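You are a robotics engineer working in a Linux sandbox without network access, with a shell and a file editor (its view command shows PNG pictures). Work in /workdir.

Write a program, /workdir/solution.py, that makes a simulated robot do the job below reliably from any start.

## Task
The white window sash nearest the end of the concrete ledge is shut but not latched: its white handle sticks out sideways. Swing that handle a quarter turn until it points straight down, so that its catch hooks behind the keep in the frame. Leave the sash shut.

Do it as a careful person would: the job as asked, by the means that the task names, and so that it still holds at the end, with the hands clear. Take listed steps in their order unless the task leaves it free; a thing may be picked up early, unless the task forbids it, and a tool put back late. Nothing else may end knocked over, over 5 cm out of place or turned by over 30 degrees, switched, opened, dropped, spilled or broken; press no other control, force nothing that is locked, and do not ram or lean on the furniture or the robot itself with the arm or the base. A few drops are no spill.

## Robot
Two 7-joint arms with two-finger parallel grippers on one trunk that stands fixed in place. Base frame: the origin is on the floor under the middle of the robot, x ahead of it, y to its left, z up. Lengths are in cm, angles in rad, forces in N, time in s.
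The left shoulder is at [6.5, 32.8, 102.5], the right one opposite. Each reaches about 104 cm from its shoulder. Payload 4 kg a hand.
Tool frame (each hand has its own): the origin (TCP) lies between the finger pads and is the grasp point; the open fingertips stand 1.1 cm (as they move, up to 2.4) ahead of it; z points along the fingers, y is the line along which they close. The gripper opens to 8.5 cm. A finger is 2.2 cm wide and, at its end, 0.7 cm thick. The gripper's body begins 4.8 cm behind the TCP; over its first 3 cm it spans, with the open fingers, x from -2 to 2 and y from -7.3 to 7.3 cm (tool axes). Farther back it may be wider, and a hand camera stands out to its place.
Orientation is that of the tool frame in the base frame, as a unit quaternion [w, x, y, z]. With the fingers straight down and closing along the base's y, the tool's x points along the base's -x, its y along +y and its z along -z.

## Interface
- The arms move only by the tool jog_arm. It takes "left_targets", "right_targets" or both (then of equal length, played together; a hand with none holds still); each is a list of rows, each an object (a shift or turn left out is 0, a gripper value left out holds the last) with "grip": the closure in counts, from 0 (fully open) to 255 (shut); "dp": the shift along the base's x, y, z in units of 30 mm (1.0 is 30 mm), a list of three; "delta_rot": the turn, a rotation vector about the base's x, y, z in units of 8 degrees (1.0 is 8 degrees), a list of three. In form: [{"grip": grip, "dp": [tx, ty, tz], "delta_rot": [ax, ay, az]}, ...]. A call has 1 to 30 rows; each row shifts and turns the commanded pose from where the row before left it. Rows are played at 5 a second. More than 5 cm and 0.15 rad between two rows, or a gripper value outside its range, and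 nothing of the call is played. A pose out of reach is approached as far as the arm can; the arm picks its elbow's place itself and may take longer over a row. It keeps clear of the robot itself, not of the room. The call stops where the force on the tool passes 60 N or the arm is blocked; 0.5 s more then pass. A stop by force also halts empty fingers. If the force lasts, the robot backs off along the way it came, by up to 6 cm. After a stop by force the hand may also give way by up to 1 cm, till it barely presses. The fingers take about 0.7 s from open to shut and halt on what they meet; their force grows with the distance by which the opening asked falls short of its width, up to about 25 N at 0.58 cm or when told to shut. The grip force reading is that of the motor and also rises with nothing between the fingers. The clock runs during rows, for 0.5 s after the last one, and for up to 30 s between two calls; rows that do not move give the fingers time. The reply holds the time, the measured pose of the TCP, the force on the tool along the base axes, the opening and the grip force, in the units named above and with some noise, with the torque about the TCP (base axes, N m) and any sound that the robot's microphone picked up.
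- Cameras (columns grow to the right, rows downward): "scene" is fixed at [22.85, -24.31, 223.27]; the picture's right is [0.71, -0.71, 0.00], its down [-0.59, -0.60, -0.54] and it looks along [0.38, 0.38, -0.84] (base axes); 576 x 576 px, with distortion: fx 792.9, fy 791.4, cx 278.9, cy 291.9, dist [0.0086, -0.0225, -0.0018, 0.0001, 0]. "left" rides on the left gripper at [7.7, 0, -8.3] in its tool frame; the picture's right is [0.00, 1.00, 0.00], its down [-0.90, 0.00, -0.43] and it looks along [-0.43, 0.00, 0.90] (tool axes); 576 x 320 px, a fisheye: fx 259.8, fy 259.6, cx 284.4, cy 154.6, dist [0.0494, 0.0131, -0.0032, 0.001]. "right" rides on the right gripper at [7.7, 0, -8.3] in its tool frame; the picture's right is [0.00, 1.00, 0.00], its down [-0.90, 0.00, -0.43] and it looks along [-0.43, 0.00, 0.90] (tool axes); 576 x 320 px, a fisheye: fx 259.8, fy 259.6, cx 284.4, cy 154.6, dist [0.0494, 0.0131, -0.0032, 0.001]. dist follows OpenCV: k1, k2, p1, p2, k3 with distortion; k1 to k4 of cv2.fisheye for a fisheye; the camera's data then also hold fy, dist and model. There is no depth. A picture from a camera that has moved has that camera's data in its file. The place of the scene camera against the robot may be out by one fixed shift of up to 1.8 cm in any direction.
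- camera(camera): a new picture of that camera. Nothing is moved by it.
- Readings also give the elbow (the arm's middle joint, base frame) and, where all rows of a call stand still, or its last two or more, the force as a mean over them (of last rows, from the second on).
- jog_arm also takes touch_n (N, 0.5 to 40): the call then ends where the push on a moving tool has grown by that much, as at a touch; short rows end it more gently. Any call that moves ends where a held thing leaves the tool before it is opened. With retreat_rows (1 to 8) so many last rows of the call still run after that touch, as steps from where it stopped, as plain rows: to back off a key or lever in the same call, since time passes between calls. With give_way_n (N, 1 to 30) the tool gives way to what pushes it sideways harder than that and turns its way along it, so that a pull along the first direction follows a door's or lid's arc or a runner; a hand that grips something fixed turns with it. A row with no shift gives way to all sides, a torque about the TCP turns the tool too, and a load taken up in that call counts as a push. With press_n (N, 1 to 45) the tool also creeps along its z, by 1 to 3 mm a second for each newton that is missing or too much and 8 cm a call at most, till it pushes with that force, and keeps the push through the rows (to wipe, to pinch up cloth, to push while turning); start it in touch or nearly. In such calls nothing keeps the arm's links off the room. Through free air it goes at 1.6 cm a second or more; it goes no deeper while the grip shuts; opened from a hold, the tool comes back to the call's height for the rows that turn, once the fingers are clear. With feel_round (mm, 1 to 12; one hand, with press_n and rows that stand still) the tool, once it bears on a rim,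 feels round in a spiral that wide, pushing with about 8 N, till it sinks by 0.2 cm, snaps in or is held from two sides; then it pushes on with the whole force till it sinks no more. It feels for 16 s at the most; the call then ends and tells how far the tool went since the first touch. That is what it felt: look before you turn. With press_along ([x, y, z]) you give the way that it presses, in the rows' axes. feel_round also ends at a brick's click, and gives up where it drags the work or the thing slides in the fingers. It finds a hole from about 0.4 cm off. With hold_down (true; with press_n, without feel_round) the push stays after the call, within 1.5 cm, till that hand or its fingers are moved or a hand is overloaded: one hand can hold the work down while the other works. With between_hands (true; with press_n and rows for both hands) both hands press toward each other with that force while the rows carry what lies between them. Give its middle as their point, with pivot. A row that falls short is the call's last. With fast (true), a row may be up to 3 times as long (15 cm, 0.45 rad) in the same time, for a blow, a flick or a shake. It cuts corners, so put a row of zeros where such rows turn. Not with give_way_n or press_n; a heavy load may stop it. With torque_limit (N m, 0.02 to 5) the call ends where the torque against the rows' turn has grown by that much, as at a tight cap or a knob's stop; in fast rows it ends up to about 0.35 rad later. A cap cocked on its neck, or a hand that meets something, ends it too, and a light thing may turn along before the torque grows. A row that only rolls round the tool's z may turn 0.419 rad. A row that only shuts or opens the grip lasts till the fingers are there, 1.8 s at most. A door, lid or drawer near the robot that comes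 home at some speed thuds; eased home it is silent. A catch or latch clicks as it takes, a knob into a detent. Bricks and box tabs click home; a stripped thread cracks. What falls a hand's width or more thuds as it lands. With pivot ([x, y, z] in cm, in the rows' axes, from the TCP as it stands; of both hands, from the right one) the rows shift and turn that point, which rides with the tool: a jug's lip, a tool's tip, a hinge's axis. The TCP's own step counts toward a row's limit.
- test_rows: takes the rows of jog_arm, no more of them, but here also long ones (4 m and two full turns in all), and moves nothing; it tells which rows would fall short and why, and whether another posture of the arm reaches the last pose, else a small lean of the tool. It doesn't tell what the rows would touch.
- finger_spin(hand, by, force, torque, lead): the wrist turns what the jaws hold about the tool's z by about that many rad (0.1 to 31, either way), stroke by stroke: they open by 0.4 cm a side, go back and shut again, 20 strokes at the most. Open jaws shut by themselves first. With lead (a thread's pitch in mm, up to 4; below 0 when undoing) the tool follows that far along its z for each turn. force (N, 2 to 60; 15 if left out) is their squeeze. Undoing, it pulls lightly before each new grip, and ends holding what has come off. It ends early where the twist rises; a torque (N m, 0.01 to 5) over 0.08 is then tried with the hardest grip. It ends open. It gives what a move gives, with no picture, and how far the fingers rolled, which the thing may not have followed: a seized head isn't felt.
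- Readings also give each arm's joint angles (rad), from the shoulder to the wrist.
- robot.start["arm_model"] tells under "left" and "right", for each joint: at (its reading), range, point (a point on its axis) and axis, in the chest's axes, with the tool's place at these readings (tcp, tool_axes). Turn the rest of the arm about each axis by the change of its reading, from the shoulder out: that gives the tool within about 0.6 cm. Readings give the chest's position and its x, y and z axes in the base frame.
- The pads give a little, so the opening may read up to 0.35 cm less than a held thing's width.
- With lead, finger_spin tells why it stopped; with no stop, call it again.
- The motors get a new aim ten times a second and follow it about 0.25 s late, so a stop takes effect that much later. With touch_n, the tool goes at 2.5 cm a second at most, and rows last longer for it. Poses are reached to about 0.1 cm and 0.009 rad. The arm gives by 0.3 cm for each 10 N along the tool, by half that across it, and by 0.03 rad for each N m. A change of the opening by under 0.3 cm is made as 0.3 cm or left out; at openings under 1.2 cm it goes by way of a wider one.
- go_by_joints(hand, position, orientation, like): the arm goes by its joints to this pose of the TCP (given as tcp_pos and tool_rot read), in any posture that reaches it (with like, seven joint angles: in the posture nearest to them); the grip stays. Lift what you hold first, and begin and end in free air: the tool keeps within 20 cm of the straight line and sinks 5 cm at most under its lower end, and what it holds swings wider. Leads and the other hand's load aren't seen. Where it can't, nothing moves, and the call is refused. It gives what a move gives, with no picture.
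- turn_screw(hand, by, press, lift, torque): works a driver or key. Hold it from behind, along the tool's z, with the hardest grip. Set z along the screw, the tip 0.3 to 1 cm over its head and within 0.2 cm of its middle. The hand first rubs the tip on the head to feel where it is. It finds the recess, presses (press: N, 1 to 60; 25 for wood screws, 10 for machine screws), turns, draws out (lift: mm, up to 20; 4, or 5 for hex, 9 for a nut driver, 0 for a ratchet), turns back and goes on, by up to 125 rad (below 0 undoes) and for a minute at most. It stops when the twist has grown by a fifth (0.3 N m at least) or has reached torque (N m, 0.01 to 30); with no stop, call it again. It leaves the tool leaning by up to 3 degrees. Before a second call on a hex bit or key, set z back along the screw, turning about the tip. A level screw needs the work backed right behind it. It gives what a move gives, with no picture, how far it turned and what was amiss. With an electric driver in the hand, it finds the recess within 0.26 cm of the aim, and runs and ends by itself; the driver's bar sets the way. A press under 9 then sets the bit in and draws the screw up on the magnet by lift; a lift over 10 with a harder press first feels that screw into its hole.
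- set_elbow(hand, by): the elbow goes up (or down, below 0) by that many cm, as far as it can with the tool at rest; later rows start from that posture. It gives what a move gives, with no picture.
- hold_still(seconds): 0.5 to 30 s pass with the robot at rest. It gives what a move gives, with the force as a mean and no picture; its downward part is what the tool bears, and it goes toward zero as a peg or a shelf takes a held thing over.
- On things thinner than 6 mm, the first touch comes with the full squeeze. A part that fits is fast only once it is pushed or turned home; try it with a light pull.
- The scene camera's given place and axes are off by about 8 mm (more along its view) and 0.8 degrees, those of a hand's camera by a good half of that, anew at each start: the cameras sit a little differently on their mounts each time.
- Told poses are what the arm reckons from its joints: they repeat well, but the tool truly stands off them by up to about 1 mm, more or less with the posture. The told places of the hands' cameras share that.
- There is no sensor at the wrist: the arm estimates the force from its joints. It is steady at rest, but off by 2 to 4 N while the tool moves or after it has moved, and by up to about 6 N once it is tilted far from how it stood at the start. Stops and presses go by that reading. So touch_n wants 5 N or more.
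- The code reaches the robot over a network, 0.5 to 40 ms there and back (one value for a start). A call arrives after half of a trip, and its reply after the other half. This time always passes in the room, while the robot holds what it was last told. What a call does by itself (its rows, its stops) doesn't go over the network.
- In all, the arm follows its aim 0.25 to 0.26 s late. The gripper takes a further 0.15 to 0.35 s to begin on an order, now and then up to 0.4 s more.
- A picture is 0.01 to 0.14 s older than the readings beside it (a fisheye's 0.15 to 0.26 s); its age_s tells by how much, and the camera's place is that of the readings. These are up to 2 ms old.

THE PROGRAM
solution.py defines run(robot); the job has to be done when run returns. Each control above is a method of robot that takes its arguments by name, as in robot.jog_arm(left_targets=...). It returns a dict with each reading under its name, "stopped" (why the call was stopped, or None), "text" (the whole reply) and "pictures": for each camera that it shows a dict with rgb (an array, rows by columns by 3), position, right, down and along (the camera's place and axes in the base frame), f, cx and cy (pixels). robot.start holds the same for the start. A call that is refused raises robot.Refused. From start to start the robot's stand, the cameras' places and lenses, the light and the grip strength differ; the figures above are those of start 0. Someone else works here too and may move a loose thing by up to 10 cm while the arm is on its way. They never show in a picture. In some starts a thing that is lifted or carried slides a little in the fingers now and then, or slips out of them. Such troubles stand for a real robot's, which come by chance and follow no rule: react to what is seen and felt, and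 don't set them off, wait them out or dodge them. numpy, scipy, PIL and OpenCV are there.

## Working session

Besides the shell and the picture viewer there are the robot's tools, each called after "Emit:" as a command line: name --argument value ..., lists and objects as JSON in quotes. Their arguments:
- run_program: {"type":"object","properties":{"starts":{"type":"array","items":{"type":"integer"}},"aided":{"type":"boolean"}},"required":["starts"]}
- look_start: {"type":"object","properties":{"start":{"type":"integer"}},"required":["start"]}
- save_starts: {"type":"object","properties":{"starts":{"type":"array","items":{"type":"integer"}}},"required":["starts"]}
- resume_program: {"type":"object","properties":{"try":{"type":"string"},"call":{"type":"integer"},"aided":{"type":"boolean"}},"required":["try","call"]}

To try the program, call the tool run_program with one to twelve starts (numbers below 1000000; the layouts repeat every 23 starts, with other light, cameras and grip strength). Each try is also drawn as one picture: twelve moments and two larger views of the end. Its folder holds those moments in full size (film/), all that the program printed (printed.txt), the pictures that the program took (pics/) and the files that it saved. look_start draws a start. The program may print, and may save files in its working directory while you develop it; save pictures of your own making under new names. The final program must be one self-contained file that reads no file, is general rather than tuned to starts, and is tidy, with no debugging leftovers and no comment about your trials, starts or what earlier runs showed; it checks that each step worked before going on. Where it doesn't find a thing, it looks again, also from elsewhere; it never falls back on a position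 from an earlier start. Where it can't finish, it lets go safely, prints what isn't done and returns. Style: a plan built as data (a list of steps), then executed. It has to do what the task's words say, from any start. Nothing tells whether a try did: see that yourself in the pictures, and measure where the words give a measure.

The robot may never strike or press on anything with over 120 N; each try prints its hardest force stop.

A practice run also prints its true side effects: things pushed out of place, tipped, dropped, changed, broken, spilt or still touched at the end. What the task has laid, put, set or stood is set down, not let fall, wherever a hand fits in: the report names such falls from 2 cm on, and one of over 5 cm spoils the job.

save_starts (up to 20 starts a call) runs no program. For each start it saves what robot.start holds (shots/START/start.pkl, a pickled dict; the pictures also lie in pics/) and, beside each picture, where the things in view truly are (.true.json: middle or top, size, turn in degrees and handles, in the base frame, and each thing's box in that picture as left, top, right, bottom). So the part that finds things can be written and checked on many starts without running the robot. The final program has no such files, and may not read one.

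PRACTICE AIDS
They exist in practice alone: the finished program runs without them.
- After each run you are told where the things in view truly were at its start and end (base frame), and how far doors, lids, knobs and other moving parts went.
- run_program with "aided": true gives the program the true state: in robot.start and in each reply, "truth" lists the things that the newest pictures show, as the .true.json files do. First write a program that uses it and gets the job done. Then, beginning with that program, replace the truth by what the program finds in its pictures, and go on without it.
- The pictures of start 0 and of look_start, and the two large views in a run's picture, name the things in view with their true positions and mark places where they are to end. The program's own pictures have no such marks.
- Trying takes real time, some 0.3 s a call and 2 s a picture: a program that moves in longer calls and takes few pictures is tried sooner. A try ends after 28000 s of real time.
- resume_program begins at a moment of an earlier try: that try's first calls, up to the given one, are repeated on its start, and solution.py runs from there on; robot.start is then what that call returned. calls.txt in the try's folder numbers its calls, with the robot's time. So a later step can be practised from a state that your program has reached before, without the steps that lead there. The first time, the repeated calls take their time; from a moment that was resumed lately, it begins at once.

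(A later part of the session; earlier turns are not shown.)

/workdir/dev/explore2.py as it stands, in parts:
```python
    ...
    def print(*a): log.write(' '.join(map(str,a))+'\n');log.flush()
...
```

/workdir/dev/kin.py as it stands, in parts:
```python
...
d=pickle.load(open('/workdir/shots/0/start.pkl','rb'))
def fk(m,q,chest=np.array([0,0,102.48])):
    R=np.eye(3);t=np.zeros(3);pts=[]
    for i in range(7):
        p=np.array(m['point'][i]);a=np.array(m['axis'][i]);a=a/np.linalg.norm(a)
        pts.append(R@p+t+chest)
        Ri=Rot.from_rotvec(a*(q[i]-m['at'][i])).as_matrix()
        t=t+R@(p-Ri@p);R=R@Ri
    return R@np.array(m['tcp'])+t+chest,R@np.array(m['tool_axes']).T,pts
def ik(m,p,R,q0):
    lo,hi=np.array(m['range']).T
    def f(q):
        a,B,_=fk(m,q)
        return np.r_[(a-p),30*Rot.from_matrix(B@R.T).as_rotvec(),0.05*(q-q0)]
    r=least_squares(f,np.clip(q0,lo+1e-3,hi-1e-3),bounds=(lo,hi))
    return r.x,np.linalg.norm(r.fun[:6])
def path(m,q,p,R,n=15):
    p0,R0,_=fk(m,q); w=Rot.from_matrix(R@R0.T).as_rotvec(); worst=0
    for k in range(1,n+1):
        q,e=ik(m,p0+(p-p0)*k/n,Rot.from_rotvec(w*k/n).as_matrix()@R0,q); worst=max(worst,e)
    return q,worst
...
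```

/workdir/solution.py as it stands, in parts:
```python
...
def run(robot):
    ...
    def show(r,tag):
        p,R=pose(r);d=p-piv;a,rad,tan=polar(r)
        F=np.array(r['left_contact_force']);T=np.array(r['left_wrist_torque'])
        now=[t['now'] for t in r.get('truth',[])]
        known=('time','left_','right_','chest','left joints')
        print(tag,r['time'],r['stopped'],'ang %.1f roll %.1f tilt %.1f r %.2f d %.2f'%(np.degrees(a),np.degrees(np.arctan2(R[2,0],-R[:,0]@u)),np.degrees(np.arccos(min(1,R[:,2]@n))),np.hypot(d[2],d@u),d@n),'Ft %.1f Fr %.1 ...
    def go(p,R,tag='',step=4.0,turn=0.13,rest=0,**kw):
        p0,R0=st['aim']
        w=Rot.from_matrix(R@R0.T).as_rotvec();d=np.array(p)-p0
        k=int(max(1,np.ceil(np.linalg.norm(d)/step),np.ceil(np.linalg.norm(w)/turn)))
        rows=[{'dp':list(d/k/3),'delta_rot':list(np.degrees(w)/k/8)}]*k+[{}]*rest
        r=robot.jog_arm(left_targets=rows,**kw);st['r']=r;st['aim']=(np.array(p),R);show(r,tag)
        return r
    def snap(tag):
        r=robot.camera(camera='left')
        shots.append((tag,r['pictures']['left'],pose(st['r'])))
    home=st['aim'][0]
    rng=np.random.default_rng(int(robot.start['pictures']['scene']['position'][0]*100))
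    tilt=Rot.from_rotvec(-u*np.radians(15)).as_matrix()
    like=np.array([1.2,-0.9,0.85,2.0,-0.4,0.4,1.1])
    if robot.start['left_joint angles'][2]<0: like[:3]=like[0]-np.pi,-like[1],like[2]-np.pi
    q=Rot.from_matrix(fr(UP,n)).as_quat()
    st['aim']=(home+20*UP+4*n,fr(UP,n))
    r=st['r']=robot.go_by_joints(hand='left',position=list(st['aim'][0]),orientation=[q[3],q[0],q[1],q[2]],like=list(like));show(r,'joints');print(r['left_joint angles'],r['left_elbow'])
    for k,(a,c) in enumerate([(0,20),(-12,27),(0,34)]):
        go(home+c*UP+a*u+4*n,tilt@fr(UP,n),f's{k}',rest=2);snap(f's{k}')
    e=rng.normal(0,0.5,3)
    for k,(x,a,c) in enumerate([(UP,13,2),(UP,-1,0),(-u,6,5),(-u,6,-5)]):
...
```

Emit:
run_program --starts '[1,2]' --aided true

```text
start 1: the program ran to its end; ended at 90 s after 59 calls; force stops 0; side effects: none; picture: runs/006_start1/film.png
truly, at the start (base frame, cm): left window handle middle [78.2, 3.4, 138.8], turned to 90.0 degrees (shut 0.0, open 90.0)
truly, at the end (base frame, cm): left window handle middle [78.2, 3.4, 138.8], turned to 90.0 degrees (shut 0.0, open 90.0); left window sash middle [98.4, 13.1, 148.5], turned to 0.0 degrees (shut 0.0, open 80.0)
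truly, parts that move: left window handle turns from 0 (shut) to 90 (open) degrees: 90 at the start, 90 to 90 on the way, 90 at the end; right window handle turns from 0 (shut) to 90 (open) degrees: 0 at the start, 0 to 0 on the way, 0 at the end; left window sash turns from 0 (shut) to 80 (open) degrees: 0 at the start, 0 to 0 on the way, 0 at the end

start 2: the program ran to its end; ended at 58 s after 42 calls; force stops 0; side effects: none; picture: runs/006_start2/film.png
truly, at the start (base frame, cm): left window handle middle [74.7, -0.1, 138.8], turned to 90.0 degrees (shut 0.0, open 90.0)
truly, at the end (base frame, cm): left window handle middle [71.7, -3.1, 134.7], turned to 0.0 degrees (shut 0.0, open 90.0); left window sash middle [94.9, 9.6, 148.5], turned to 0.0 degrees (shut 0.0, open 80.0)
truly, parts that move: left window handle turns from 0 (shut) to 90 (open) degrees: 90 at the start, 0 to 90 on the way, 0 at the end; right window handle turns from 0 (shut) to 90 (open) degrees: 0 at the start, 0 to 0 on the way, 0 at the end; left window sash turns from 0 (shut) to 80 (open) degrees: 0 at the start, 0 to 0 on the way, 0 at the end
```

```bash
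cd /workdir; cat runs/006_start1/log.txt | cut -c1-260; head -8 runs/006_start2/log.txt; tail -14 runs/006_start2/log.txt
```

```text
joints 12.8 None ang 120.1 roll 90.3 tilt 0.2 r 6.85 d -49.61 Ft -0.4 Fr -0.9 Fn 1.8 Tn -0.16 w 8.53 [90.0] lead 0.04 [-0.906, 0.695, 1.548] []
[-2.21, 0.799, -2.135, 2.061, -0.906, 0.695, 1.548] [-12.99, 55.99, 132.19]
s0 14.4 None ang 120.2 roll 90.1 tilt 15.1 r 6.82 d -49.63 Ft -0.4 Fr -2.9 Fn 2.4 Tn -0.23 w 8.53 [90.0] lead 0.04 [-1.237, 0.237, 2.059] []
s1 16.4 None ang -175.8 roll 90.1 tilt 14.9 r 15.45 d -49.60 Ft 1.8 Fr 0.8 Fn 3.3 Tn -0.18 w 8.53 [90.0, 0.0] lead -0.03 [-1.644, 0.068, 2.054] []
s2 18.4 None ang -113.1 roll 90.1 tilt 15.0 r 8.75 d -49.61 Ft 0.7 Fr 0.3 Fn 1.2 Tn -0.23 w 8.53 [90.0, 0.0] lead -0.00 [-1.922, -0.585, 2.681] []
c0 21.4 None ang -16.8 roll 90.2 tilt 1.6 r 11.93 d -18.39 Ft -0.6 Fr -0.0 Fn 2.1 Tn -0.26 w 8.53 [90.0, 0.0, 0.0] lead 0.86 [-1.489, -0.935, 3.061] ['left hand out of reach, approached as far as the arm can: row 10 (row 10: joint 7 at its end (1 is at the sho
c1 23.2 None ang -150.0 roll 90.1 tilt 1.6 r 2.94 d -18.43 Ft 1.8 Fr 0.9 Fn 1.6 Tn -0.08 w 8.53 [90.0, 0.0] lead 0.39 [-1.213, -0.941, 2.51] []
c2 25.1 None ang -98.2 roll 62.4 tilt 1.5 r 2.97 d -18.36 Ft 1.0 Fr -0.7 Fn 1.6 Tn -0.11 w 8.53 [90.0, 0.0] lead 6.81 [-1.518, -0.602, 3.061] ['left hand out of reach, approached as far as the arm can: row 5 (row 5: joint 7 at its end (1 is at the shoulder); s
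c3 26.6 None ang 93.5 roll 62.5 tilt 1.5 r 7.03 d -18.46 Ft -0.7 Fr 0.9 Fn 1.9 Tn -0.28 w 8.53 [90.0, 0.0] lead -6.25 [-1.136, -0.49, 2.709] []
pre 27.6 None ang 45.7 roll 62.6 tilt 1.5 r 4.30 d -14.32 Ft -0.5 Fr 1.3 Fn 2.0 Tn -0.28 w 8.53 [90.0, 0.0] lead -6.80 [-1.501, -0.368, 3.042] []
in 30.3 None ang 44.9 roll 62.6 tilt 1.5 r 4.34 d -8.78 Ft -0.9 Fr 0.4 Fn 2.1 Tn -0.16 w 8.53 [90.0, 0.0] lead -6.70 [-1.536, -0.312, 3.081] ['left hand out of reach, approached as far as the arm can: row 2 (row 2: joint 7 at its end (1 is at the shoulder); sh
grip 32.0 None ang 44.8 roll 62.6 tilt 1.5 r 4.33 d -8.78 Ft -1.0 Fr 0.2 Fn 2.1 Tn -0.14 w 0.0 [90.0, 0.0] lead -6.70 [-1.536, -0.314, 3.079] []
turn0 34.7 None ang 56.6 roll 117.5 tilt 1.6 r 8.27 d -8.54 Ft -0.7 Fr -0.6 Fn 1.6 Tn -0.06 w 0.0 [90.0, 0.0] lead -6.98 [-1.255, -0.419, 1.997] []
turn1 36.6 None ang 67.0 roll 128.8 tilt 1.5 r 9.72 d -8.54 Ft -1.4 Fr -1.5 Fn 1.8 Tn -0.18 w 0.0 [90.0, 0.0] lead -7.05 [-1.127, -0.483, 1.728] []
turn2 38.6 None ang 76.5 roll 139.5 tilt 1.7 r 11.07 d -8.54 Ft -0.3 Fr 0.4 Fn 0.8 Tn -0.21 w 0.0 [90.0, 0.0] lead -6.97 [-1.005, -0.574, 1.503] []
turn3 40.5 None ang 84.9 roll 148.8 tilt 1.6 r 12.14 d -8.55 Ft 0.2 Fr -0.2 Fn 2.1 Tn -0.28 w 0.0 [90.0, 0.0] lead -6.70 [-0.934, -0.665, 1.325] []
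turn4 41.8 None ang 88.7 roll 152.5 tilt 1.4 r 12.61 d -8.53 Ft -1.7 Fr -1.2 Fn 1.3 Tn -0.36 w 0.0 [90.0, 0.0] lead -6.49 [-0.895, -0.698, 1.244] []
turn5 43.1 None ang 91.1 roll 152.5 tilt 1.4 r 12.76 d -8.60 Ft 0.2 Fr -0.4 Fn 2.5 Tn -0.18 w 0.0 [90.0, 0.0] lead -6.39 [-0.878, -0.71, 1.223] []
turn6 44.4 None ang 93.3 roll 152.5 tilt 1.4 r 13.03 d -8.53 Ft -2.4 Fr -0.5 Fn 1.4 Tn -0.30 w 0.0 [90.0, 0.0] lead -6.25 [-0.857, -0.721, 1.206] []
turn7 45.7 None ang 95.7 roll 152.5 tilt 1.4 r 13.28 d -8.57 Ft -0.9 Fr -1.5 Fn 1.6 Tn -0.25 w 0.0 [90.0, 0.0] lead -6.15 [-0.84, -0.744, 1.201] []
turn8 47.1 None ang 97.9 roll 152.5 tilt 1.4 r 13.57 d -8.58 Ft -1.2 Fr -1.1 Fn 1.2 Tn -0.24 w 0.0 [90.0, 0.0] lead -6.01 [-0.82, -0.757, 1.182] []
turn9 48.4 None ang 100.0 roll 152.5 tilt 1.4 r 13.74 d -8.56 Ft -0.3 Fr -0.0 Fn 0.7 Tn -0.25 w 0.0 [90.0, 0.0] lead -5.87 [-0.805, -0.768, 1.164] []
turn10 49.7 None ang 102.0 roll 152.5 tilt 1.4 r 14.03 d -8.56 Ft 0.3 Fr -0.9 Fn 2.0 Tn -0.25 w 0.0 [90.0, 0.0] lead -5.70 [-0.789, -0.78, 1.147] []
turn11 51.0 None ang 104.0 roll 152.5 tilt 1.4 r 14.14 d -8.54 Ft -0.3 Fr -1.2 Fn 1.0 Tn -0.18 w 0.0 [90.0, 0.0] lead -5.54 [-0.778, -0.792, 1.133] []
turn12 52.3 None ang 106.1 roll 152.5 tilt 1.4 r 14.36 d -8.54 Ft -2.0 Fr -0.9 Fn 2.1 Tn -0.15 w 0.0 [90.0, 0.0] lead -5.39 [-0.764, -0.805, 1.115] []
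turn13 53.6 None ang 108.3 roll 152.5 tilt 1.4 r 14.57 d -8.54 Ft -0.6 Fr -2.0 Fn 0.5 Tn -0.13 w 0.0 [90.0, 0.0] lead -5.25 [-0.752, -0.827, 1.112] []
turn14 55.0 None ang 109.9 roll 152.5 tilt 1.4 r 14.79 d -8.58 Ft 0.3 Fr -1.2 Fn 1.3 Tn -0.16 w 0.0 [90.0, 0.0] lead -5.02 [-0.742, -0.838, 1.096] []
turn15 56.3 None ang 111.9 roll 152.5 tilt 1.4 r 14.88 d -8.55 Ft -1.6 Fr -2.4 Fn 1.4 Tn -0.14 w 0.0 [90.0, 0.0] lead -4.85 [-0.733, -0.848, 1.084] []
turn16 57.6 None ang 114.0 roll 152.5 tilt 1.4 r 15.04 d -8.56 Ft -1.0 Fr 0.5 Fn 1.1 Tn -0.11 w 0.0 [90.0, 0.0] lead -4.70 [-0.726, -0.86, 1.07] []
turn17 58.9 None ang 115.8 roll 152.5 tilt 1.4 r 15.29 d -8.53 Ft 0.3 Fr -2.2 Fn 2.7 Tn -0.13 w 0.0 [90.0, 0.0] lead -4.50 [-0.716, -0.873, 1.056] []
turn18 60.2 None ang 117.7 roll 152.5 tilt 1.4 r 15.38 d -8.54 Ft -0.2 Fr -2.2 Fn 0.8 Tn -0.18 w 0.0 [90.0, 0.0] lead -4.32 [-0.71, -0.892, 1.056] []
turn19 61.5 None ang 119.6 roll 152.5 tilt 1.4 r 15.50 d -8.54 Ft -1.2 Fr -0.8 Fn 1.3 Tn -0.16 w 0.0 [90.0, 0.0] lead -4.13 [-0.705, -0.902, 1.045] []
turn20 62.8 None ang 121.5 roll 152.5 tilt 1.4 r 15.67 d -8.51 Ft -2.5 Fr -0.7 Fn 0.8 Tn -0.11 w 0.0 [90.0, 0.0] lead -3.95 [-0.7, -0.913, 1.033] []
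turn21 64.2 None ang 123.3 roll 152.5 tilt 1.4 r 15.81 d -8.58 Ft 0.9 Fr -1.7 Fn 3.1 Tn -0.09 w 0.0 [90.0, 0.0] lead -3.75 [-0.696, -0.923, 1.023] []
turn22 65.5 None ang 125.0 roll 152.5 tilt 1.4 r 15.84 d -8.57 Ft -0.6 Fr -1.2 Fn 1.2 Tn -0.09 w 0.0 [90.0, 0.0] lead -3.53 [-0.696, -0.932, 1.014] []
turn23 66.8 None ang 126.9 roll 152.5 tilt 1.4 r 15.92 d -8.61 Ft 0.7 Fr -2.5 Fn 2.8 Tn -0.13 w 0.0 [90.0, 0.0] lead -3.35 [-0.695, -0.941, 1.004] []
turn24 68.1 None ang 128.6 roll 152.5 tilt 1.4 r 16.07 d -8.56 Ft 0.7 Fr -1.0 Fn 1.8 Tn -0.12 w 0.0 [90.0, 0.0] lead -3.14 [-0.693, -0.958, 1.005] []
turn25 69.4 None ang 130.4 roll 152.5 tilt 1.4 r 16.12 d -8.56 Ft -0.8 Fr -0.4 Fn 0.4 Tn -0.16 w 0.0 [90.0, 0.0] lead -2.94 [-0.693, -0.965, 0.998] []
turn26 70.7 None ang 132.3 roll 152.5 tilt 1.4 r 16.29 d -8.59 Ft -0.7 Fr -2.1 Fn 2.5 Tn -0.14 w 0.0 [90.0, 0.0] lead -2.76 [-0.693, -0.976, 0.988] []
turn27 72.0 None ang 133.9 roll 152.5 tilt 1.4 r 16.37 d -8.56 Ft 0.2 Fr -0.9 Fn 0.5 Tn -0.15 w 0.0 [90.0, 0.0] lead -2.52 [-0.693, -0.983, 0.981] []
turn28 73.4 None ang 135.8 roll 152.5 tilt 1.4 r 16.40 d -8.57 Ft -0.8 Fr 1.6 Fn 3.5 Tn -0.12 w 0.0 [90.0, 0.0] lead -2.33 [-0.696, -0.988, 0.976] []
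turn29 74.7 None ang 137.3 roll 152.5 tilt 1.4 r 16.45 d -8.55 Ft -1.0 Fr 0.2 Fn 2.9 Tn -0.12 w 0.0 [90.0, 0.0] lead -2.09 [-0.698, -1.004, 0.981] []
relax 79.0 None ang 142.6 roll -145.0 tilt 2.7 r 23.45 d -13.12 Ft 0.0 Fr -1.3 Fn 0.4 Tn -0.12 w 0.0 [90.0] lead -1.50 [-0.548, -1.517, 0.03] []
open 80.7 None ang 142.6 roll -145.0 tilt 2.7 r 23.44 d -13.13 Ft -0.1 Fr -1.3 Fn 0.4 Tn -0.11 w 8.53 [90.0] lead -1.51 [-0.548, -1.517, 0.03] []
out 83.0 None ang 117.5 roll 152.4 tilt 1.7 r 14.21 d -19.62 Ft -1.7 Fr 0.5 Fn 2.5 Tn -0.22 w 8.53 [90.0] lead -4.38 [-0.855, -1.031, 1.07] []
e0 84.3 None ang 137.3 roll 152.6 tilt 1.7 r 8.95 d -19.63 Ft 0.4 Fr -0.0 Fn 1.6 Tn -0.22 w 8.53 [90.0, 0.0] lead -2.20 [-1.005, -1.019, 1.14] []
e1 85.9 None ang 157.3 roll 152.6 tilt 1.7 r 15.81 d -19.63 Ft 0.3 Fr -0.8 Fn 1.9 Tn -0.16 w 8.53 [90.0] lead 0.32 [-0.908, -1.168, 0.913] []
e2 87.4 None ang 165.6 roll 152.6 tilt 1.7 r 24.34 d -19.61 Ft 0.3 Fr 0.4 Fn 1.3 Tn -0.13 w 8.53 [90.0, 0.0] lead 1.33 [-0.853, -1.333, 0.705] []
e3 89.7 None ang 76.3 roll 152.6 tilt 1.7 r 6.22 d -19.66 Ft -0.9 Fr 0.2 Fn -0.1 Tn -0.17 w 8.53 [90.0, 0.0, 0.0] lead -7.06 [-1.159, -0.89, 1.408] []
joints 4.6 None ang 75.2 roll 90.0 tilt 0.1 r 6.00 d -49.59 Ft 0.5 Fr 0.7 Fn 0.6 Tn -0.32 w 8.53 [90.0] lead -0.03 [-0.792, 0.592, 1.415] []
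[0.944, -0.876, 0.897, 2.103, -0.792, 0.592, 1.415] [-12.1, 59.39, 129.79]
s0 6.1 None ang 74.6 roll 89.9 tilt 15.0 r 6.05 d -49.60 Ft -0.9 Fr 3.0 Fn 0.6 Tn -0.14 w 8.53 [90.0] lead 0.03 [-1.002, 0.115, 1.792] []
s1 7.8 None ang -173.8 roll 89.9 tilt 15.0 r 10.51 d -49.57 Ft -2.7 Fr -1.8 Fn 0.8 Tn -0.16 w 8.53 [90.0, 0.0] lead 0.03 [-1.196, -0.033, 1.55] []
s2 9.6 None ang -79.0 roll 89.9 tilt 15.0 r 8.30 d -49.67 Ft 2.4 Fr -1.8 Fn 3.2 Tn -0.16 w 8.53 [90.0, 0.0] lead -0.02 [-0.979, 0.464, 1.447] []
c0 12.5 None ang -7.8 roll 89.8 tilt 0.2 r 13.24 d -14.16 Ft 1.6 Fr 3.0 Fn -0.6 Tn -0.23 w 8.53 [90.0, 0.0, 0.0] lead 0.05 [-0.834, 0.386, 1.388] []
c1 14.2 None ang 162.8 roll 90.1 tilt 0.2 r 0.88 d -14.15 Ft -2.5 Fr 0.1 Fn -0.4 Tn -0.15 w 8.53 [90.0, 0.0] lead 0.00 [-0.955, -0.061, 1.529] []
c2 17.8 None ang -37.0 roll -0.2 tilt 0.2 r 7.77 d -14.11 Ft 2.3 Fr 0.3 Fn -1.2 Tn -0.35 w 8.53 [90.0, 0.0] lead -0.08 [-0.227, 0.239, 2.375] []
turn6 37.1 None ang 61.1 roll 61.4 tilt 1.4 r 9.49 d -4.28 Ft -17.1 Fr -2.0 Fn -1.1 Tn -0.40 w 1.64 [28.8, 0.0] lead 1.48 [-0.545, -0.182, 1.902] []
turn7 38.8 None ang 70.3 roll 70.8 tilt 1.5 r 9.47 d -4.25 Ft -16.7 Fr -3.4 Fn 0.8 Tn -0.52 w 1.64 [19.5, -0.0] lead 1.60 [-0.651, -0.257, 1.885] []
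turn8 40.5 None ang 79.6 roll 80.3 tilt 1.6 r 9.46 d -4.22 Ft -16.2 Fr -2.0 Fn -3.7 Tn -0.39 w 1.64 [10.2, -0.0] lead 1.72 [-0.695, -0.335, 1.796] []
turn9 42.2 None ang 88.8 roll 89.5 tilt 1.8 r 9.48 d -4.24 Ft -17.2 Fr -1.6 Fn -0.2 Tn -0.18 w 1.64 [1.0, -0.0] lead 1.86 [-0.726, -0.415, 1.702] []
turn10 43.5 None ang 89.8 roll 90.3 tilt 1.8 r 9.49 d -4.23 Ft -19.0 Fr -1.8 Fn -2.7 Tn -0.33 w 1.64 [0.0, -0.0] lead 2.18 [-0.728, -0.421, 1.691] []
turn11 44.6 None ang 89.8 roll 90.1 tilt 2.0 r 9.49 d -4.23 Ft -22.6 Fr -1.0 Fn -1.6 Tn -0.22 w 1.64 [-0.0, -0.0] lead 2.67 [-0.724, -0.428, 1.688] []
turn12 45.8 None ang 89.9 roll 90.2 tilt 2.5 r 9.49 d -4.22 Ft -27.2 Fr -2.5 Fn -1.6 Tn -0.29 w 1.64 [-0.0, -0.0] lead 3.16 [-0.719, -0.442, 1.681] []
relax 48.1 None ang 89.8 roll 90.2 tilt 2.6 r 9.49 d -4.22 Ft -4.2 Fr 1.0 Fn -1.8 Tn -0.28 w 1.64 [-0.0, -0.0] lead 0.01 [-0.731, -0.449, 1.702] []
open 49.8 None ang 90.0 roll 90.2 tilt 2.4 r 9.44 d -4.16 Ft -1.6 Fr 0.1 Fn -0.9 Tn -0.31 w 8.53 [0.0, 0.0] lead -0.02 [-0.733, -0.443, 1.702] []
out 50.9 None ang 90.2 roll 89.9 tilt 0.4 r 9.49 d -15.01 Ft -1.8 Fr 1.3 Fn -0.4 Tn -0.26 w 8.53 [0.0, 0.0] lead -0.04 [-0.754, -0.419, 1.658] []
e0 52.2 None ang 90.3 roll 89.9 tilt 0.2 r 3.02 d -14.95 Ft -1.1 Fr 2.5 Fn -0.8 Tn -0.20 w 8.53 [0.0, 0.0] lead -0.01 [-0.958, -0.185, 1.656] []
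e1 53.7 None ang 160.0 roll 89.9 tilt 0.1 r 8.56 d -14.93 Ft -2.2 Fr -2.3 Fn 0.9 Tn -0.25 w 8.53 [0.0, 0.0] lead -0.08 [-0.932, -0.428, 1.588] []
e2 55.3 None ang 170.1 roll 89.8 tilt 0.1 r 17.28 d -15.02 Ft -3.0 Fr -2.1 Fn -0.3 Tn -0.33 w 8.53 [0.0] lead -0.03 [-0.918, -0.625, 1.45] []
e3 57.6 None ang 20.0 roll 89.8 tilt 0.2 r 8.60 d -15.00 Ft 0.9 Fr 0.8 Fn 1.1 Tn -0.33 w 8.53 [0.0, 0.0, 0.0] lead 0.08 [-1.082, 0.133, 1.756] []
```

```bash
cd /workdir; cat > dev/posture.py <<'EOF'
import sys;sys.path.insert(0,'/workdir/dev')
from kin import *
np.set_printoptions(precision=2,suppress=True)
m=d['arm_model']['left']
n=np.array([1,-1,0])/2**.5;u=np.array([1,1,0])/2**.5;up=np.array([0,0,1.])
fr=lambda x,z:np.c_[x,np.cross(z,x),z]
home=np.array([37.4,33.5,113])
for q0 in ([1.2,-0.9,0.85,2.0,-0.4,0.4,1.1],[1.7,-1.3,0.6,2.0,0.5,0.7,0.0],[1.7,-1.3,0.6,2.0,1.2,0.8,-0.4],[2.1,-1.5,0.6,2.0,1.5,1.0,-0.8]):
  for piv in (np.array([70.6,-9,138.8]),np.array([77.7,-1.9,138.8])):
    q,e=ik(m,home+20*up+4*n,fr(up,n),np.array(q0));print(q,fk(m,q)[2][3])
    for x,p in [(up,home+27*up-12*u),(up,piv+13*u-15*n),(up,piv-15*n),(-u,piv+6*u-15*n),(-u,piv+9*u-4.3*n),(up,piv-9*up-4.3*n),(up,piv-15*n)]:
        q,e=path(m,q,p,fr(x,n));print('   ',q,round(e,2),fk(m,q)[2][3])
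EOF
python3 dev/posture.py
```

```text
[ 1.08 -1.    0.82  2.1  -0.42  0.46  1.06] [ -9.9   64.29 125.7 ]
    [ 0.7  -0.97  0.41  2.03 -0.53  0.64  0.79] 0.0 [-19.95  55.8  126.52]
    [ 2.24 -0.65  1.55  1.5  -0.48  0.16  1.13] 0.0 [ 22.54  51.9  136.26]
    [ 2.2  -0.49  1.39  1.72 -0.57 -0.09  1.04] 0.0 [ 18.2   47.81 139.95]
    [ 2.22 -0.58  1.45  1.63  0.28  0.01  1.87] 0.0 [ 20.44  50.28 138.04]
    [ 2.65 -0.68  1.77  1.29  0.33  0.1   1.91] 0.0 [ 29.59  44.07 135.54]
    [ 2.7  -0.75  1.68  1.66 -0.42 -0.34  1.15] 0.0 [ 32.02  43.99 133.7 ]
    [ 2.21 -0.49  1.39  1.72 -0.58 -0.09  1.05] 0.0 [ 18.22  47.83 139.93]
[ 1.08 -1.    0.82  2.1  -0.42  0.46  1.06] [ -9.9   64.29 125.7 ]
    [ 0.7  -0.97  0.41  2.03 -0.53  0.64  0.79] 0.0 [-19.95  55.8  126.52]
    [ 2.32 -0.77  1.68  1.23 -0.37  0.39  1.12] 0.0 [ 26.55  53.23 133.15]
    [ 2.23 -0.62  1.51  1.56 -0.45  0.09  1.07] 0.0 [ 21.63  51.32 137.01]
    [ 2.28 -0.8   1.44  1.43  0.36  0.21  2.01] 0.0 [ 26.08  54.86 132.33]
    [ 2.65 -0.89  1.62  1.04  0.42  0.33  2.07] 0.0 [ 35.02  47.26 129.44]
    [ 2.61 -0.85  1.7   1.5  -0.33 -0.12  1.17] 0.0 [ 33.46  47.83 130.74]
    [ 2.23 -0.62  1.51  1.56 -0.44  0.09  1.07] 0.0 [ 21.64  51.34 136.99]
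[ 1.4  -1.24  0.6   2.1   0.69  0.53 -0.02] [ -0.06  72.15 116.68]
    [ 1.18 -1.1   0.23  2.03  0.5   0.63 -0.21] 0.0 [ -7.61  67.87 121.71]
    [ 2.27 -0.79  1.38  1.5   0.78  0.19  0.01] 0.0 [ 25.82  54.79 132.55]
    [ 2.17 -0.41  1.45  1.72  0.6  -0.09 -0.2 ] 0.0 [ 16.    45.72 141.34]
    [ 2.24 -0.64  1.39  1.63  1.47  0.09  0.73] 0.0 [ 22.13  51.71 136.56]
    [ 2.65 -0.86  1.47  1.29  1.41  0.29  1.07] 0.0 [ 34.22  46.83 130.49]
    [ 2.82 -0.5   2.12  1.65  0.4  -0.33  0.04] 0.0 [ 25.31  37.8  139.59]
    [ 2.17 -0.42  1.44  1.72  0.52 -0.09 -0.1 ] 0.0 [ 16.19  45.91 141.23]
[ 1.4  -1.24  0.6   2.1   0.69  0.53 -0.02] [ -0.06  72.15 116.68]
    [ 1.18 -1.1   0.23  2.03  0.5   0.63 -0.21] 0.0 [ -7.61  67.87 121.71]
    [ 2.37 -1.03  1.24  1.23  0.83  0.47  0.26] 0.0 [ 32.36  57.19 124.65]
    [ 2.25 -0.71  1.41  1.56  0.77  0.11 -0.07] 0.0 [ 23.71  53.21 134.88]
    [ 2.37 -1.03  1.14  1.42  1.3   0.46  1.33] 0.0 [ 32.29  57.14 124.78]
    [ 2.7  -1.1   1.19  1.04  1.28  0.54  1.6 ] 0.0 [ 40.14  47.98 122.  ]
    [ 2.63 -0.74  1.87  1.49  0.7  -0.14  0.01] 0.0 [ 31.13  45.47 133.87]
    [ 2.25 -0.7   1.42  1.56  0.71  0.11 -0.01] 0.0 [ 23.54  53.07 135.05]
[ 1.65 -1.36  0.41  2.09  1.08  0.81 -0.38] [  9.7   73.91 111.6 ]
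    [ 1.46 -1.14  0.1   2.02  0.9   0.85 -0.59] 0.0 [  2.28  70.94 120.29]
    [ 2.35 -0.96  1.18  1.49  1.37  0.39 -0.4 ] 0.0 [ 30.5   56.62 127.24]
    [ 2.34 -0.73  1.2   1.72  1.91  0.38 -1.22] 0.0 [ 25.79  52.08 134.35]
    [ 2.21 -0.57  1.46  1.63  2.47 -0.02 -0.34] 0.0 [ 20.12  49.97 138.32]
    [ 2.68 -0.61  1.91  1.29  2.5  -0.12 -0.36] 0.0 [ 27.87  42.35 137.22]
    [ 2.75 -1.07  1.3   1.65  2.33  0.62 -1.23] 0.0 [ 40.16  46.18 123.24]
    [ 2.43 -0.86  1.09  1.72  1.91  0.57 -1.08] 0.0 [ 30.44  52.82 130.43]
[ 1.65 -1.36  0.41  2.09  1.08  0.81 -0.38] [  9.7   73.91 111.6 ]
    [ 1.46 -1.14  0.1   2.02  0.9   0.85 -0.59] 0.0 [  2.28  70.94 120.29]
    [ 2.46 -1.17  1.    1.23  1.25  0.64  0.05] 0.0 [ 36.33  56.74 119.45]
    [ 2.35 -0.93  1.17  1.56  1.53  0.4  -0.6 ] 0.0 [ 30.07  56.03 128.2 ]
    [ 2.43 -1.11  1.02  1.42  1.46  0.58  1.28] 0.0 [ 34.86  56.83 121.73]
    [ 2.73 -1.15  1.08  1.04  1.42  0.62  1.57] 0.0 [ 41.42  47.39 120.07]
    [ 2.7  -1.27  1.13  1.49  2.05  0.59 -0.69] 0.0 [ 42.54  49.19 115.68]
    [ 2.49 -1.12  0.94  1.55  1.73  0.7  -0.57] 0.0 [ 36.35  55.21 121.37]
[ 1.89 -1.43  0.21  2.09  1.27  1.12 -0.54] [ 19.53  72.37 108.61]
    [ 1.72 -1.14 -0.03  2.02  1.12  1.12 -0.79] 0.0 [ 12.14  70.71 120.11]
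    [ 2.49 -1.16  0.91  1.49  1.67  0.71 -0.44] 0.0 [ 37.07  55.52 119.76]
    [ 2.57 -1.02  0.93  1.71  1.97  0.82 -0.94] 0.0 [ 36.39  51.63 124.86]
    [ 2.37 -0.9   1.13  1.63  1.72  0.45  0.74] 0.0 [ 30.01  54.99 129.15]
    [ 2.69 -0.97  1.29  1.29  1.62  0.45  1.03] 0.0 [ 37.38  47.3  126.62]
    [ 2.88 -1.33  0.98  1.65  2.32  0.91 -0.86] 0.0 [ 45.6   42.55 113.06]
    [ 2.7  -1.15  0.78  1.71  2.04  1.03 -0.82] 0.0 [ 40.95  48.55 120.02]
[ 1.89 -1.43  0.21  2.09  1.27  1.12 -0.54] [ 19.53  72.37 108.61]
    [ 1.72 -1.14 -0.03  2.02  1.12  1.12 -0.79] 0.0 [ 12.14  70.71 120.11]
    [ 2.55 -1.27  0.79  1.22  1.51  0.83 -0.  ] 0.0 [ 39.77  54.62 115.25]
    [ 2.54 -1.17  0.86  1.55  1.79  0.79 -0.55] 0.0 [ 38.18  54.25 119.32]
    [ 2.5  -1.19  0.9   1.42  1.59  0.72  1.27] 0.0 [ 37.49  55.78 118.63]
    [ 2.77 -1.2   0.96  1.04  1.54  0.7   1.55] 0.0 [ 42.71  46.42 118.1 ]
    [ 2.8  -1.41  0.9   1.49  2.11  0.8  -0.51] 0.0 [ 45.39  45.98 109.62]
    [ 2.63 -1.25  0.73  1.55  1.88  0.95 -0.49] 0.0 [ 41.14  51.82 115.97]
```

View /workdir/runs/006_start1/film.png

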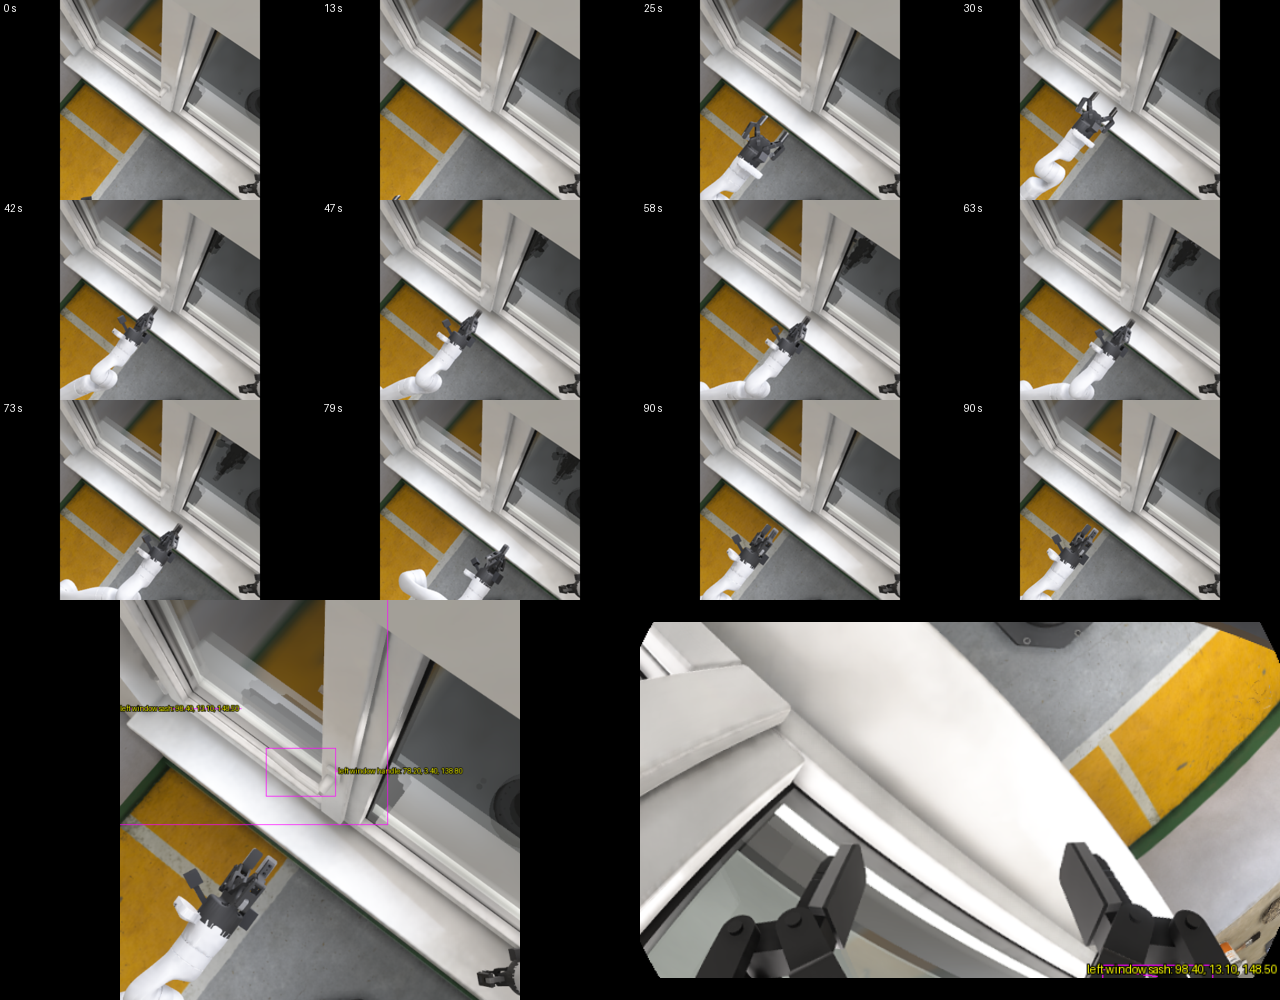

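```bash
cd /workdir; python3 - <<'EOF'
s=open('solution.py').read()
s=s.replace("like=np.array([1.2,-0.9,0.85,2.0,-0.4,0.4,1.1])","like=np.array([2.0,-1.4,0.3,2.1,1.3,1.1,-0.5])")
s=s.replace("r['left_joint angles'][4:]","np.round(r['left_joint angles'],1),np.round(r['left_elbow'])")
s=s.replace("        p0,R0=st['aim']\n","        p0,R0=st['aim']\n        if tag=='s0': print(robot.test_rows(left_targets=[{'dp':[1,0,0]}]));print(robot.test_rows(left_targets=[{'dp':[30,0,0]}]))\n")
s=s.replace("st['aim']=(np.array(p),R);show(r,tag)","st['aim']=(np.array(p),R);show(r,tag)\n        assert 'out of reach' not in r['text']")
open('solution.py','w').write(s)
EOF
```

```text
(no output)
```

Emit:
run_program --starts '[1,3]' --aided true

```text
start 1: the program crashed; ended at 22 s after 10 calls; force stops 0; side effects: none; picture: runs/007_start1/film.png
truly, at the start (base frame, cm): left window handle middle [78.2, 3.4, 138.8], turned to 90.0 degrees (shut 0.0, open 90.0)
truly, at the end (base frame, cm): left window handle middle [78.2, 3.4, 138.8], turned to 90.0 degrees (shut 0.0, open 90.0); left window sash middle [98.4, 13.1, 148.5], turned to 0.0 degrees (shut 0.0, open 80.0); right window handle middle [27.8, -46.9, 134.7], turned to 0.0 degrees (shut 0.0, open 90.0)
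truly, parts that move: left window handle turns from 0 (shut) to 90 (open) degrees: 90 at the start, 90 to 90 on the way, 90 at the end; right window handle turns from 0 (shut) to 90 (open) degrees: 0 at the start, 0 to 0 on the way, 0 at the end; left window sash turns from 0 (shut) to 80 (open) degrees: 0 at the start, 0 to 0 on the way, 0 at the end
Traceback (most recent call last):
  File "solution.py", line 49, in run
    go(piv+e+a*u-15*n+c*UP,fr(x,n),f'c{k}',rest=2);snap(f'c{k}')
    ~~^^^^^^^^^^^^^^^^^^^^^^^^^^^^^^^^^^^^^^^^^^^^
  File "solution.py", line 32, in go
    assert 'out of reach' not in r['text']
           ^^^^^^^^^^^^^^^^^^^^^^^^^^^^^^^
AssertionError

start 3: the program ran to its end; ended at 65 s after 44 calls; force stops 0; side effects: none; picture: runs/007_start3/film.png
truly, at the start (base frame, cm): left window handle middle [71.1, -3.6, 138.8], turned to 90.0 degrees (shut 0.0, open 90.0)
truly, at the end (base frame, cm): left window handle middle [68.2, -6.6, 134.7], turned to 0.0 degrees (shut 0.0, open 90.0); left window sash middle [91.3, 6.0, 148.5], turned to 0.0 degrees (shut 0.0, open 80.0)
truly, parts that move: left window handle turns from 0 (shut) to 90 (open) degrees: 90 at the start, -0 to 90 on the way, 0 at the end; right window handle turns from 0 (shut) to 90 (open) degrees: 0 at the start, 0 to 0 on the way, 0 at the end; left window sash turns from 0 (shut) to 80 (open) degrees: 0 at the start, 0 to 0 on the way, 0 at the end
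```

```bash
cd /workdir; for s in 1 3; do cat runs/007_start$s/log.txt | grep -v "turn[1-35-7] " | cut -c1-420; done
```

```text
joints 12.8 None ang 120.1 roll 90.3 tilt 0.2 r 6.85 d -49.61 Ft -0.4 Fr -0.9 Fn 1.8 Tn -0.16 w 8.53 [90.0] lead 0.04 [-2.2  0.8 -2.1  2.1 -0.9  0.7  1.5] [-13.  56. 132.] []
[-2.21, 0.799, -2.135, 2.061, -0.906, 0.695, 1.548] [-12.99, 55.99, 132.19]
{'stopped': None, 'text': 'every row is in reach', 'every row is in reach': '', 'truth': [{'name': 'left window handle', 'centre': [78.2, 3.4, 138.8], 'handles': [[80.4, 6.7, 138.8]], 'moves': 'turns', 'axis': [0.71, -0.71, 0.0], 'pivot': [77.7, -1.9, 138.8], 'now': 90.0, 'shut_open': [0.0, 90.0]}], 'pictures': {}}
{'stopped': None, 'text': 'left hand would fall short: row 1 (row 1: joint 4 at its end (1 is at the shoulder); short by 38.1 cm and 0.0 rad; no clear posture reaches the last pose from here)', 'left hand would fall short': 'row 1 (row 1: joint 4 at its end (1 is at the shoulder); short by 38.1 cm and 0.0 rad; no clear posture reaches the last pose from here)', 'truth': [{'name': 'left window handle', 'centre': [78.2
s0 14.4 None ang 120.7 roll 89.7 tilt 15.1 r 6.80 d -49.67 Ft 0.1 Fr -1.7 Fn 2.3 Tn -0.28 w 8.53 [90.0] lead -0.03 [-1.9  1.2 -2.2  2.3 -1.3  0.2  2.1] [ -7.  69. 120.] []
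s1 16.2 None ang -176.2 roll 89.7 tilt 15.0 r 15.51 d -49.61 Ft 1.2 Fr 0.9 Fn 2.9 Tn -0.14 w 8.53 [90.0, 0.0] lead 0.07 [-2.   1.  -2.7  2.3 -1.7  0.1  2.2] [-12.  64. 124.] []
s2 18.1 None ang -113.3 roll 89.7 tilt 15.0 r 8.79 d -49.56 Ft 1.0 Fr -0.7 Fn 0.1 Tn -0.18 w 8.53 [90.0, 0.0] lead 0.02 [-1.4  1.2 -2.7  1.9 -1.9 -0.6  2.7] [ 10.  72. 117.] []
c0 21.9 None ang -15.1 roll 90.4 tilt 1.4 r 12.20 d -17.65 Ft -1.4 Fr 0.7 Fn 1.7 Tn -0.18 w 8.53 [90.0, 0.0, 0.0] lead 0.47 [-0.6  1.2 -2.4  1.2 -1.6 -0.8  3.1] [ 38.  56. 117.] ['left hand out of reach, approached as far as the arm can: row 10 (row 10: joint 7 at its end (1 is at the shoulder); short by 2.9 cm and 0.017 rad)']
joints 11.8 None ang 41.5 roll 90.1 tilt 0.2 r 8.85 d -49.55 Ft 0.3 Fr 2.5 Fn 1.3 Tn -0.13 w 8.51 [90.0] lead -0.01 [ 0.7 -0.7  1.   2.1  2.  -0.9 -1.4] [-13.  50. 136.] []
[0.707, -0.665, 0.979, 2.103, 2.03, -0.885, -1.443] [-12.91, 50.2, 135.91]
{'stopped': None, 'text': 'every row is in reach', 'every row is in reach': '', 'truth': [{'name': 'left window handle', 'centre': [71.1, -3.6, 138.8], 'handles': [[73.3, -0.4, 138.8]], 'moves': 'turns', 'axis': [0.71, -0.71, 0.0], 'pivot': [70.6, -9.0, 138.8], 'now': 90.0, 'shut_open': [0.0, 90.0]}], 'pictures': {}}
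{'stopped': None, 'text': 'left hand would fall short: row 1 (row 1: joint 4 at its end (1 is at the shoulder); short by 38.1 cm and 0.0 rad; no clear posture reaches the last pose from here)', 'left hand would fall short': 'row 1 (row 1: joint 4 at its end (1 is at the shoulder); short by 38.1 cm and 0.0 rad; no clear posture reaches the last pose from here)', 'truth': [{'name': 'left window handle', 'centre': [71.1
s0 13.3 None ang 41.3 roll 89.8 tilt 15.0 r 8.88 d -49.57 Ft 0.6 Fr 1.3 Fn -1.3 Tn -0.11 w 8.51 [90.0] lead 0.03 [ 1.  -0.9  1.1  2.3  1.6 -0.7 -0.9] [-11.  59. 131.] []
s1 15.1 None ang -168.1 roll 89.8 tilt 15.0 r 5.49 d -49.57 Ft -0.6 Fr -2.2 Fn -0.5 Tn 0.01 w 8.51 [90.0, 0.0] lead 0.02 [ 0.6 -0.9  0.5  2.3  1.5 -0.6 -1.2] [-20.  52. 130.] []
s2 16.8 None ang -50.9 roll 89.9 tilt 14.9 r 10.47 d -49.51 Ft 1.9 Fr 0.2 Fn -0.9 Tn -0.10 w 8.51 [90.0, 0.0] lead 0.00 [ 0.8 -0.7  0.9  1.9  1.8 -0.8 -1.5] [-12.  53. 135.] []
c0 19.9 None ang -7.3 roll 90.0 tilt 0.2 r 13.99 d -14.53 Ft 1.6 Fr -0.3 Fn -0.9 Tn -0.13 w 8.51 [90.0, 0.0, 0.0] lead -0.02 [ 2.3 -0.4  1.9  1.4  1.9 -0.4 -1.5] [ 19.  45. 141.] []
c1 21.8 None ang 103.3 roll 90.1 tilt 0.3 r 0.28 d -14.59 Ft -3.0 Fr 1.1 Fn -0.4 Tn -0.11 w 8.51 [90.0, 0.0] lead 0.06 [ 2.2 -0.2  1.7  1.7  1.2 -0.3 -0.9] [ 12.  40. 144.] []
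c2 25.3 None ang -34.1 roll -0.1 tilt 0.1 r 8.34 d -14.58 Ft 1.7 Fr -0.5 Fn 0.3 Tn -0.19 w 8.51 [90.0, 0.0] lead -0.10 [ 2.3 -0.3  1.9  1.5  1.9 -0.4 -0. ] [ 14.  41. 143.] []
c3 27.0 None ang 37.3 roll 0.0 tilt 0.1 r 8.75 d -14.61 Ft -0.6 Fr 0.8 Fn -1.5 Tn -0.01 w 8.51 [90.0, 0.0] lead -0.04 [ 2.3 -0.9  1.3  1.7  2.1  0.3  0.3] [ 28.  55. 130.] []
pre 28.1 None ang 0.5 roll -0.0 tilt 0.1 r 9.56 d -11.00 Ft 0.9 Fr -0.6 Fn -0.6 Tn -0.18 w 8.51 [90.0, 0.0] lead -0.09 [ 2.4 -0.5  1.8  1.5  1.9 -0.2  0.1] [ 22.  45. 140.] []
in 31.5 None ang 0.6 roll -0.1 tilt 0.1 r 9.58 d -4.25 Ft 0.3 Fr 0.5 Fn -0.6 Tn -0.07 w 8.51 [90.0, 0.0] lead -0.10 [ 2.7 -0.6  2.1  1.3  2.  -0.2  0. ] [ 26.  40. 139.] []
grip 33.2 None ang -0.1 roll -0.1 tilt 0.0 r 9.60 d -4.30 Ft -2.3 Fr 1.0 Fn 0.0 Tn 0.13 w 1.65 [90.0, 0.0] lead 0.02 [ 2.7 -0.6  2.1  1.3  2.  -0.2  0. ] [ 26.  40. 139.] []
turn0 34.9 None ang 7.0 roll 8.2 tilt 0.7 r 9.56 d -4.30 Ft -5.5 Fr 2.7 Fn -3.2 Tn 0.58 w 1.67 [82.9, -0.0] lead 0.50 [ 2.7 -0.6  2.   1.3  1.9 -0.1  0. ] [ 28.  42. 137.] []
turn4 41.7 None ang 43.4 roll 43.6 tilt 1.0 r 9.60 d -4.29 Ft -14.8 Fr -1.6 Fn -0.8 Tn -0.12 w 1.65 [46.6, 0.0] lead 1.10 [ 2.7 -1.   1.4  1.5  2.1  0.4 -0.3] [ 38.  49. 125.] []
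turn8 48.5 None ang 81.1 roll 81.6 tilt 1.2 r 9.54 d -4.29 Ft -14.6 Fr -2.7 Fn -4.0 Tn 0.04 w 1.67 [8.8, -0.0] lead 1.47 [ 2.8 -1.2  1.1  1.6  2.3  0.8 -0.9] [ 44.  45. 117.] []
turn9 50.0 None ang 89.2 roll 89.9 tilt 1.2 r 9.54 d -4.29 Ft -15.6 Fr -1.2 Fn -4.6 Tn 0.16 w 1.67 [0.7, -0.0] lead 1.60 [ 2.8 -1.3  1.1  1.7  2.3  0.9 -1. ] [ 44.  44. 116.] []
turn10 51.3 None ang 90.0 roll 90.0 tilt 1.3 r 9.57 d -4.26 Ft -18.9 Fr -2.5 Fn -4.3 Tn -0.06 w 1.65 [-0.0, -0.0] lead 1.96 [ 2.8 -1.3  1.1  1.7  2.4  0.9 -1. ] [ 44.  44. 116.] []
turn11 52.4 None ang 90.0 roll 90.0 tilt 1.7 r 9.57 d -4.26 Ft -23.1 Fr -1.8 Fn -3.3 Tn 0.02 w 1.65 [-0.0, -0.0] lead 2.45 [ 2.8 -1.3  1.1  1.7  2.4  0.9 -1. ] [ 44.  44. 116.] []
turn12 53.5 None ang 90.0 roll 90.0 tilt 2.0 r 9.57 d -4.26 Ft -26.7 Fr -2.2 Fn -3.5 Tn 0.02 w 1.65 [-0.0, -0.0] lead 2.95 [ 2.9 -1.3  1.1  1.7  2.4  0.9 -1. ] [ 45.  44. 116.] []
relax 55.6 None ang 90.0 roll 90.0 tilt 2.0 r 9.57 d -4.26 Ft -3.2 Fr -1.8 Fn 1.1 Tn -0.10 w 1.65 [-0.0, 0.0] lead 0.00 [ 2.8 -1.3  1.1  1.7  2.4  0.9 -1. ] [ 44.  44. 116.] []
open 57.3 None ang 90.0 roll 90.0 tilt 2.0 r 9.64 d -4.21 Ft -2.6 Fr 1.2 Fn -0.4 Tn -0.08 w 8.51 [0.0, 0.0] lead 0.01 [ 2.8 -1.3  1.1  1.7  2.4  0.9 -1. ] [ 44.  44. 116.] []
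out 58.4 None ang 90.0 roll 90.0 tilt 0.4 r 9.57 d -15.00 Ft -2.0 Fr 1.1 Fn -1.2 Tn -0.12 w 8.51 [0.0, 0.0] lead 0.01 [ 2.6 -1.2  1.   2.   2.3  0.9 -1.1] [ 41.  52. 116.] []
e0 59.7 None ang 89.6 roll 90.0 tilt 0.4 r 3.07 d -15.07 Ft -1.0 Fr 2.2 Fn -0.1 Tn -0.15 w 8.51 [0.0, 0.0] lead 0.02 [ 2.6 -1.1  0.9  1.8  2.1  0.9 -1. ] [ 39.  51. 121.] []
e1 61.2 None ang 158.7 roll 90.0 tilt 0.3 r 8.54 d -14.99 Ft -1.5 Fr -1.8 Fn -0.4 Tn -0.04 w 8.51 [0.0, 0.0] lead 0.11 [ 2.7 -1.   0.9  1.9  2.2  1.1 -1.2] [ 39.  46. 124.] []
e2 62.8 None ang 169.7 roll 90.0 tilt 0.3 r 17.28 d -14.99 Ft -1.7 Fr -1.3 Fn -1.1 Tn -0.08 w 8.51 [0.0] lead 0.10 [ 2.9 -0.9  1.   1.9  2.2  1.2 -1.4] [ 38.  40. 129.] []
e3 65.1 None ang 21.1 roll 89.9 tilt 0.2 r 8.68 d -14.99 Ft -0.4 Fr 1.5 Fn 0.1 Tn -0.11 w 8.51 [0.0, 0.0, 0.0] lead -0.07 [ 2.5 -1.2  0.9  1.7  1.9  0.8 -0.7] [ 38.  55. 119.] []
```

```bash
cd /workdir; cp solution.py dev/explore2.py; cat > solution.py <<'EOF'
import numpy as np
from scipy.spatial.transform import Rotation as Rot
UP=np.array([0,0,1.])
def pose(r,h='left'):
    q=r[h+'_tool_rot']
    return np.array(r[h+'_tcp_pos']),Rot.from_quat([q[1],q[2],q[3],q[0]]).as_matrix()
def fr(x,z): return np.c_[x,np.cross(z,x),z]
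def run(robot):
    log=open('log.txt','w')
    def print(*a): log.write(' '.join(map(str,a))+'\n');log.flush()
    t=robot.start['truth'][0]
    piv=np.array(t['pivot']);n=np.array(t['axis']);n/=np.linalg.norm(n);u=np.cross(UP,n)
    known=('time','left_','right_','chest','left joints')
    def show(r,tag): print(tag,r['time'],r['stopped'],r['left_tcp_pos'],np.round(r['left_joint angles'],2),np.round(r['left_elbow']),[l for l in r['text'].split('\n') if not l.startswith(known)])
    def gj(p,R,like,tag):
        like=np.array(like)
        if robot.start['left_joint angles'][2]<0: like[:3]=like[0]-np.pi,-like[1],like[2]-np.pi
        q=Rot.from_matrix(R).as_quat()
        try: show(robot.go_by_joints(hand='left',position=list(p),orientation=[q[3],q[0],q[1],q[2]],like=list(like)),tag)
        except robot.Refused as e: print(tag,e)
    home=pose(robot.start)[0]
    L=[1.89,-1.43,0.21,2.09,1.27,1.12,-0.54]
    gj(home+20*UP+4*n,fr(UP,n),L,'a')
    gj(home+20*UP+4*n,fr(UP,n),L,'a2')
    show(robot.set_elbow(hand='left',by=-22),'elbow')
    gj(home+20*UP+4*n,fr(UP,n),L,'a3')
    L=[2.5,-1.2,0.9,1.5,1.7,0.8,-0.4]
    gj(piv+8*u-25*n,fr(UP,n),L,'b')
    gj(piv+8*u-25*n,fr(UP,n),L,'b2')
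    L=[2.4,-1.2,0.9,1.5,1.6,0.7,1.2]
    gj(piv+8*u-15*n,fr(-u,n),L,'c')
    gj(piv+8*u-15*n,fr(-u,n),L,'c2')
EOF
```

```text
(no output)
```

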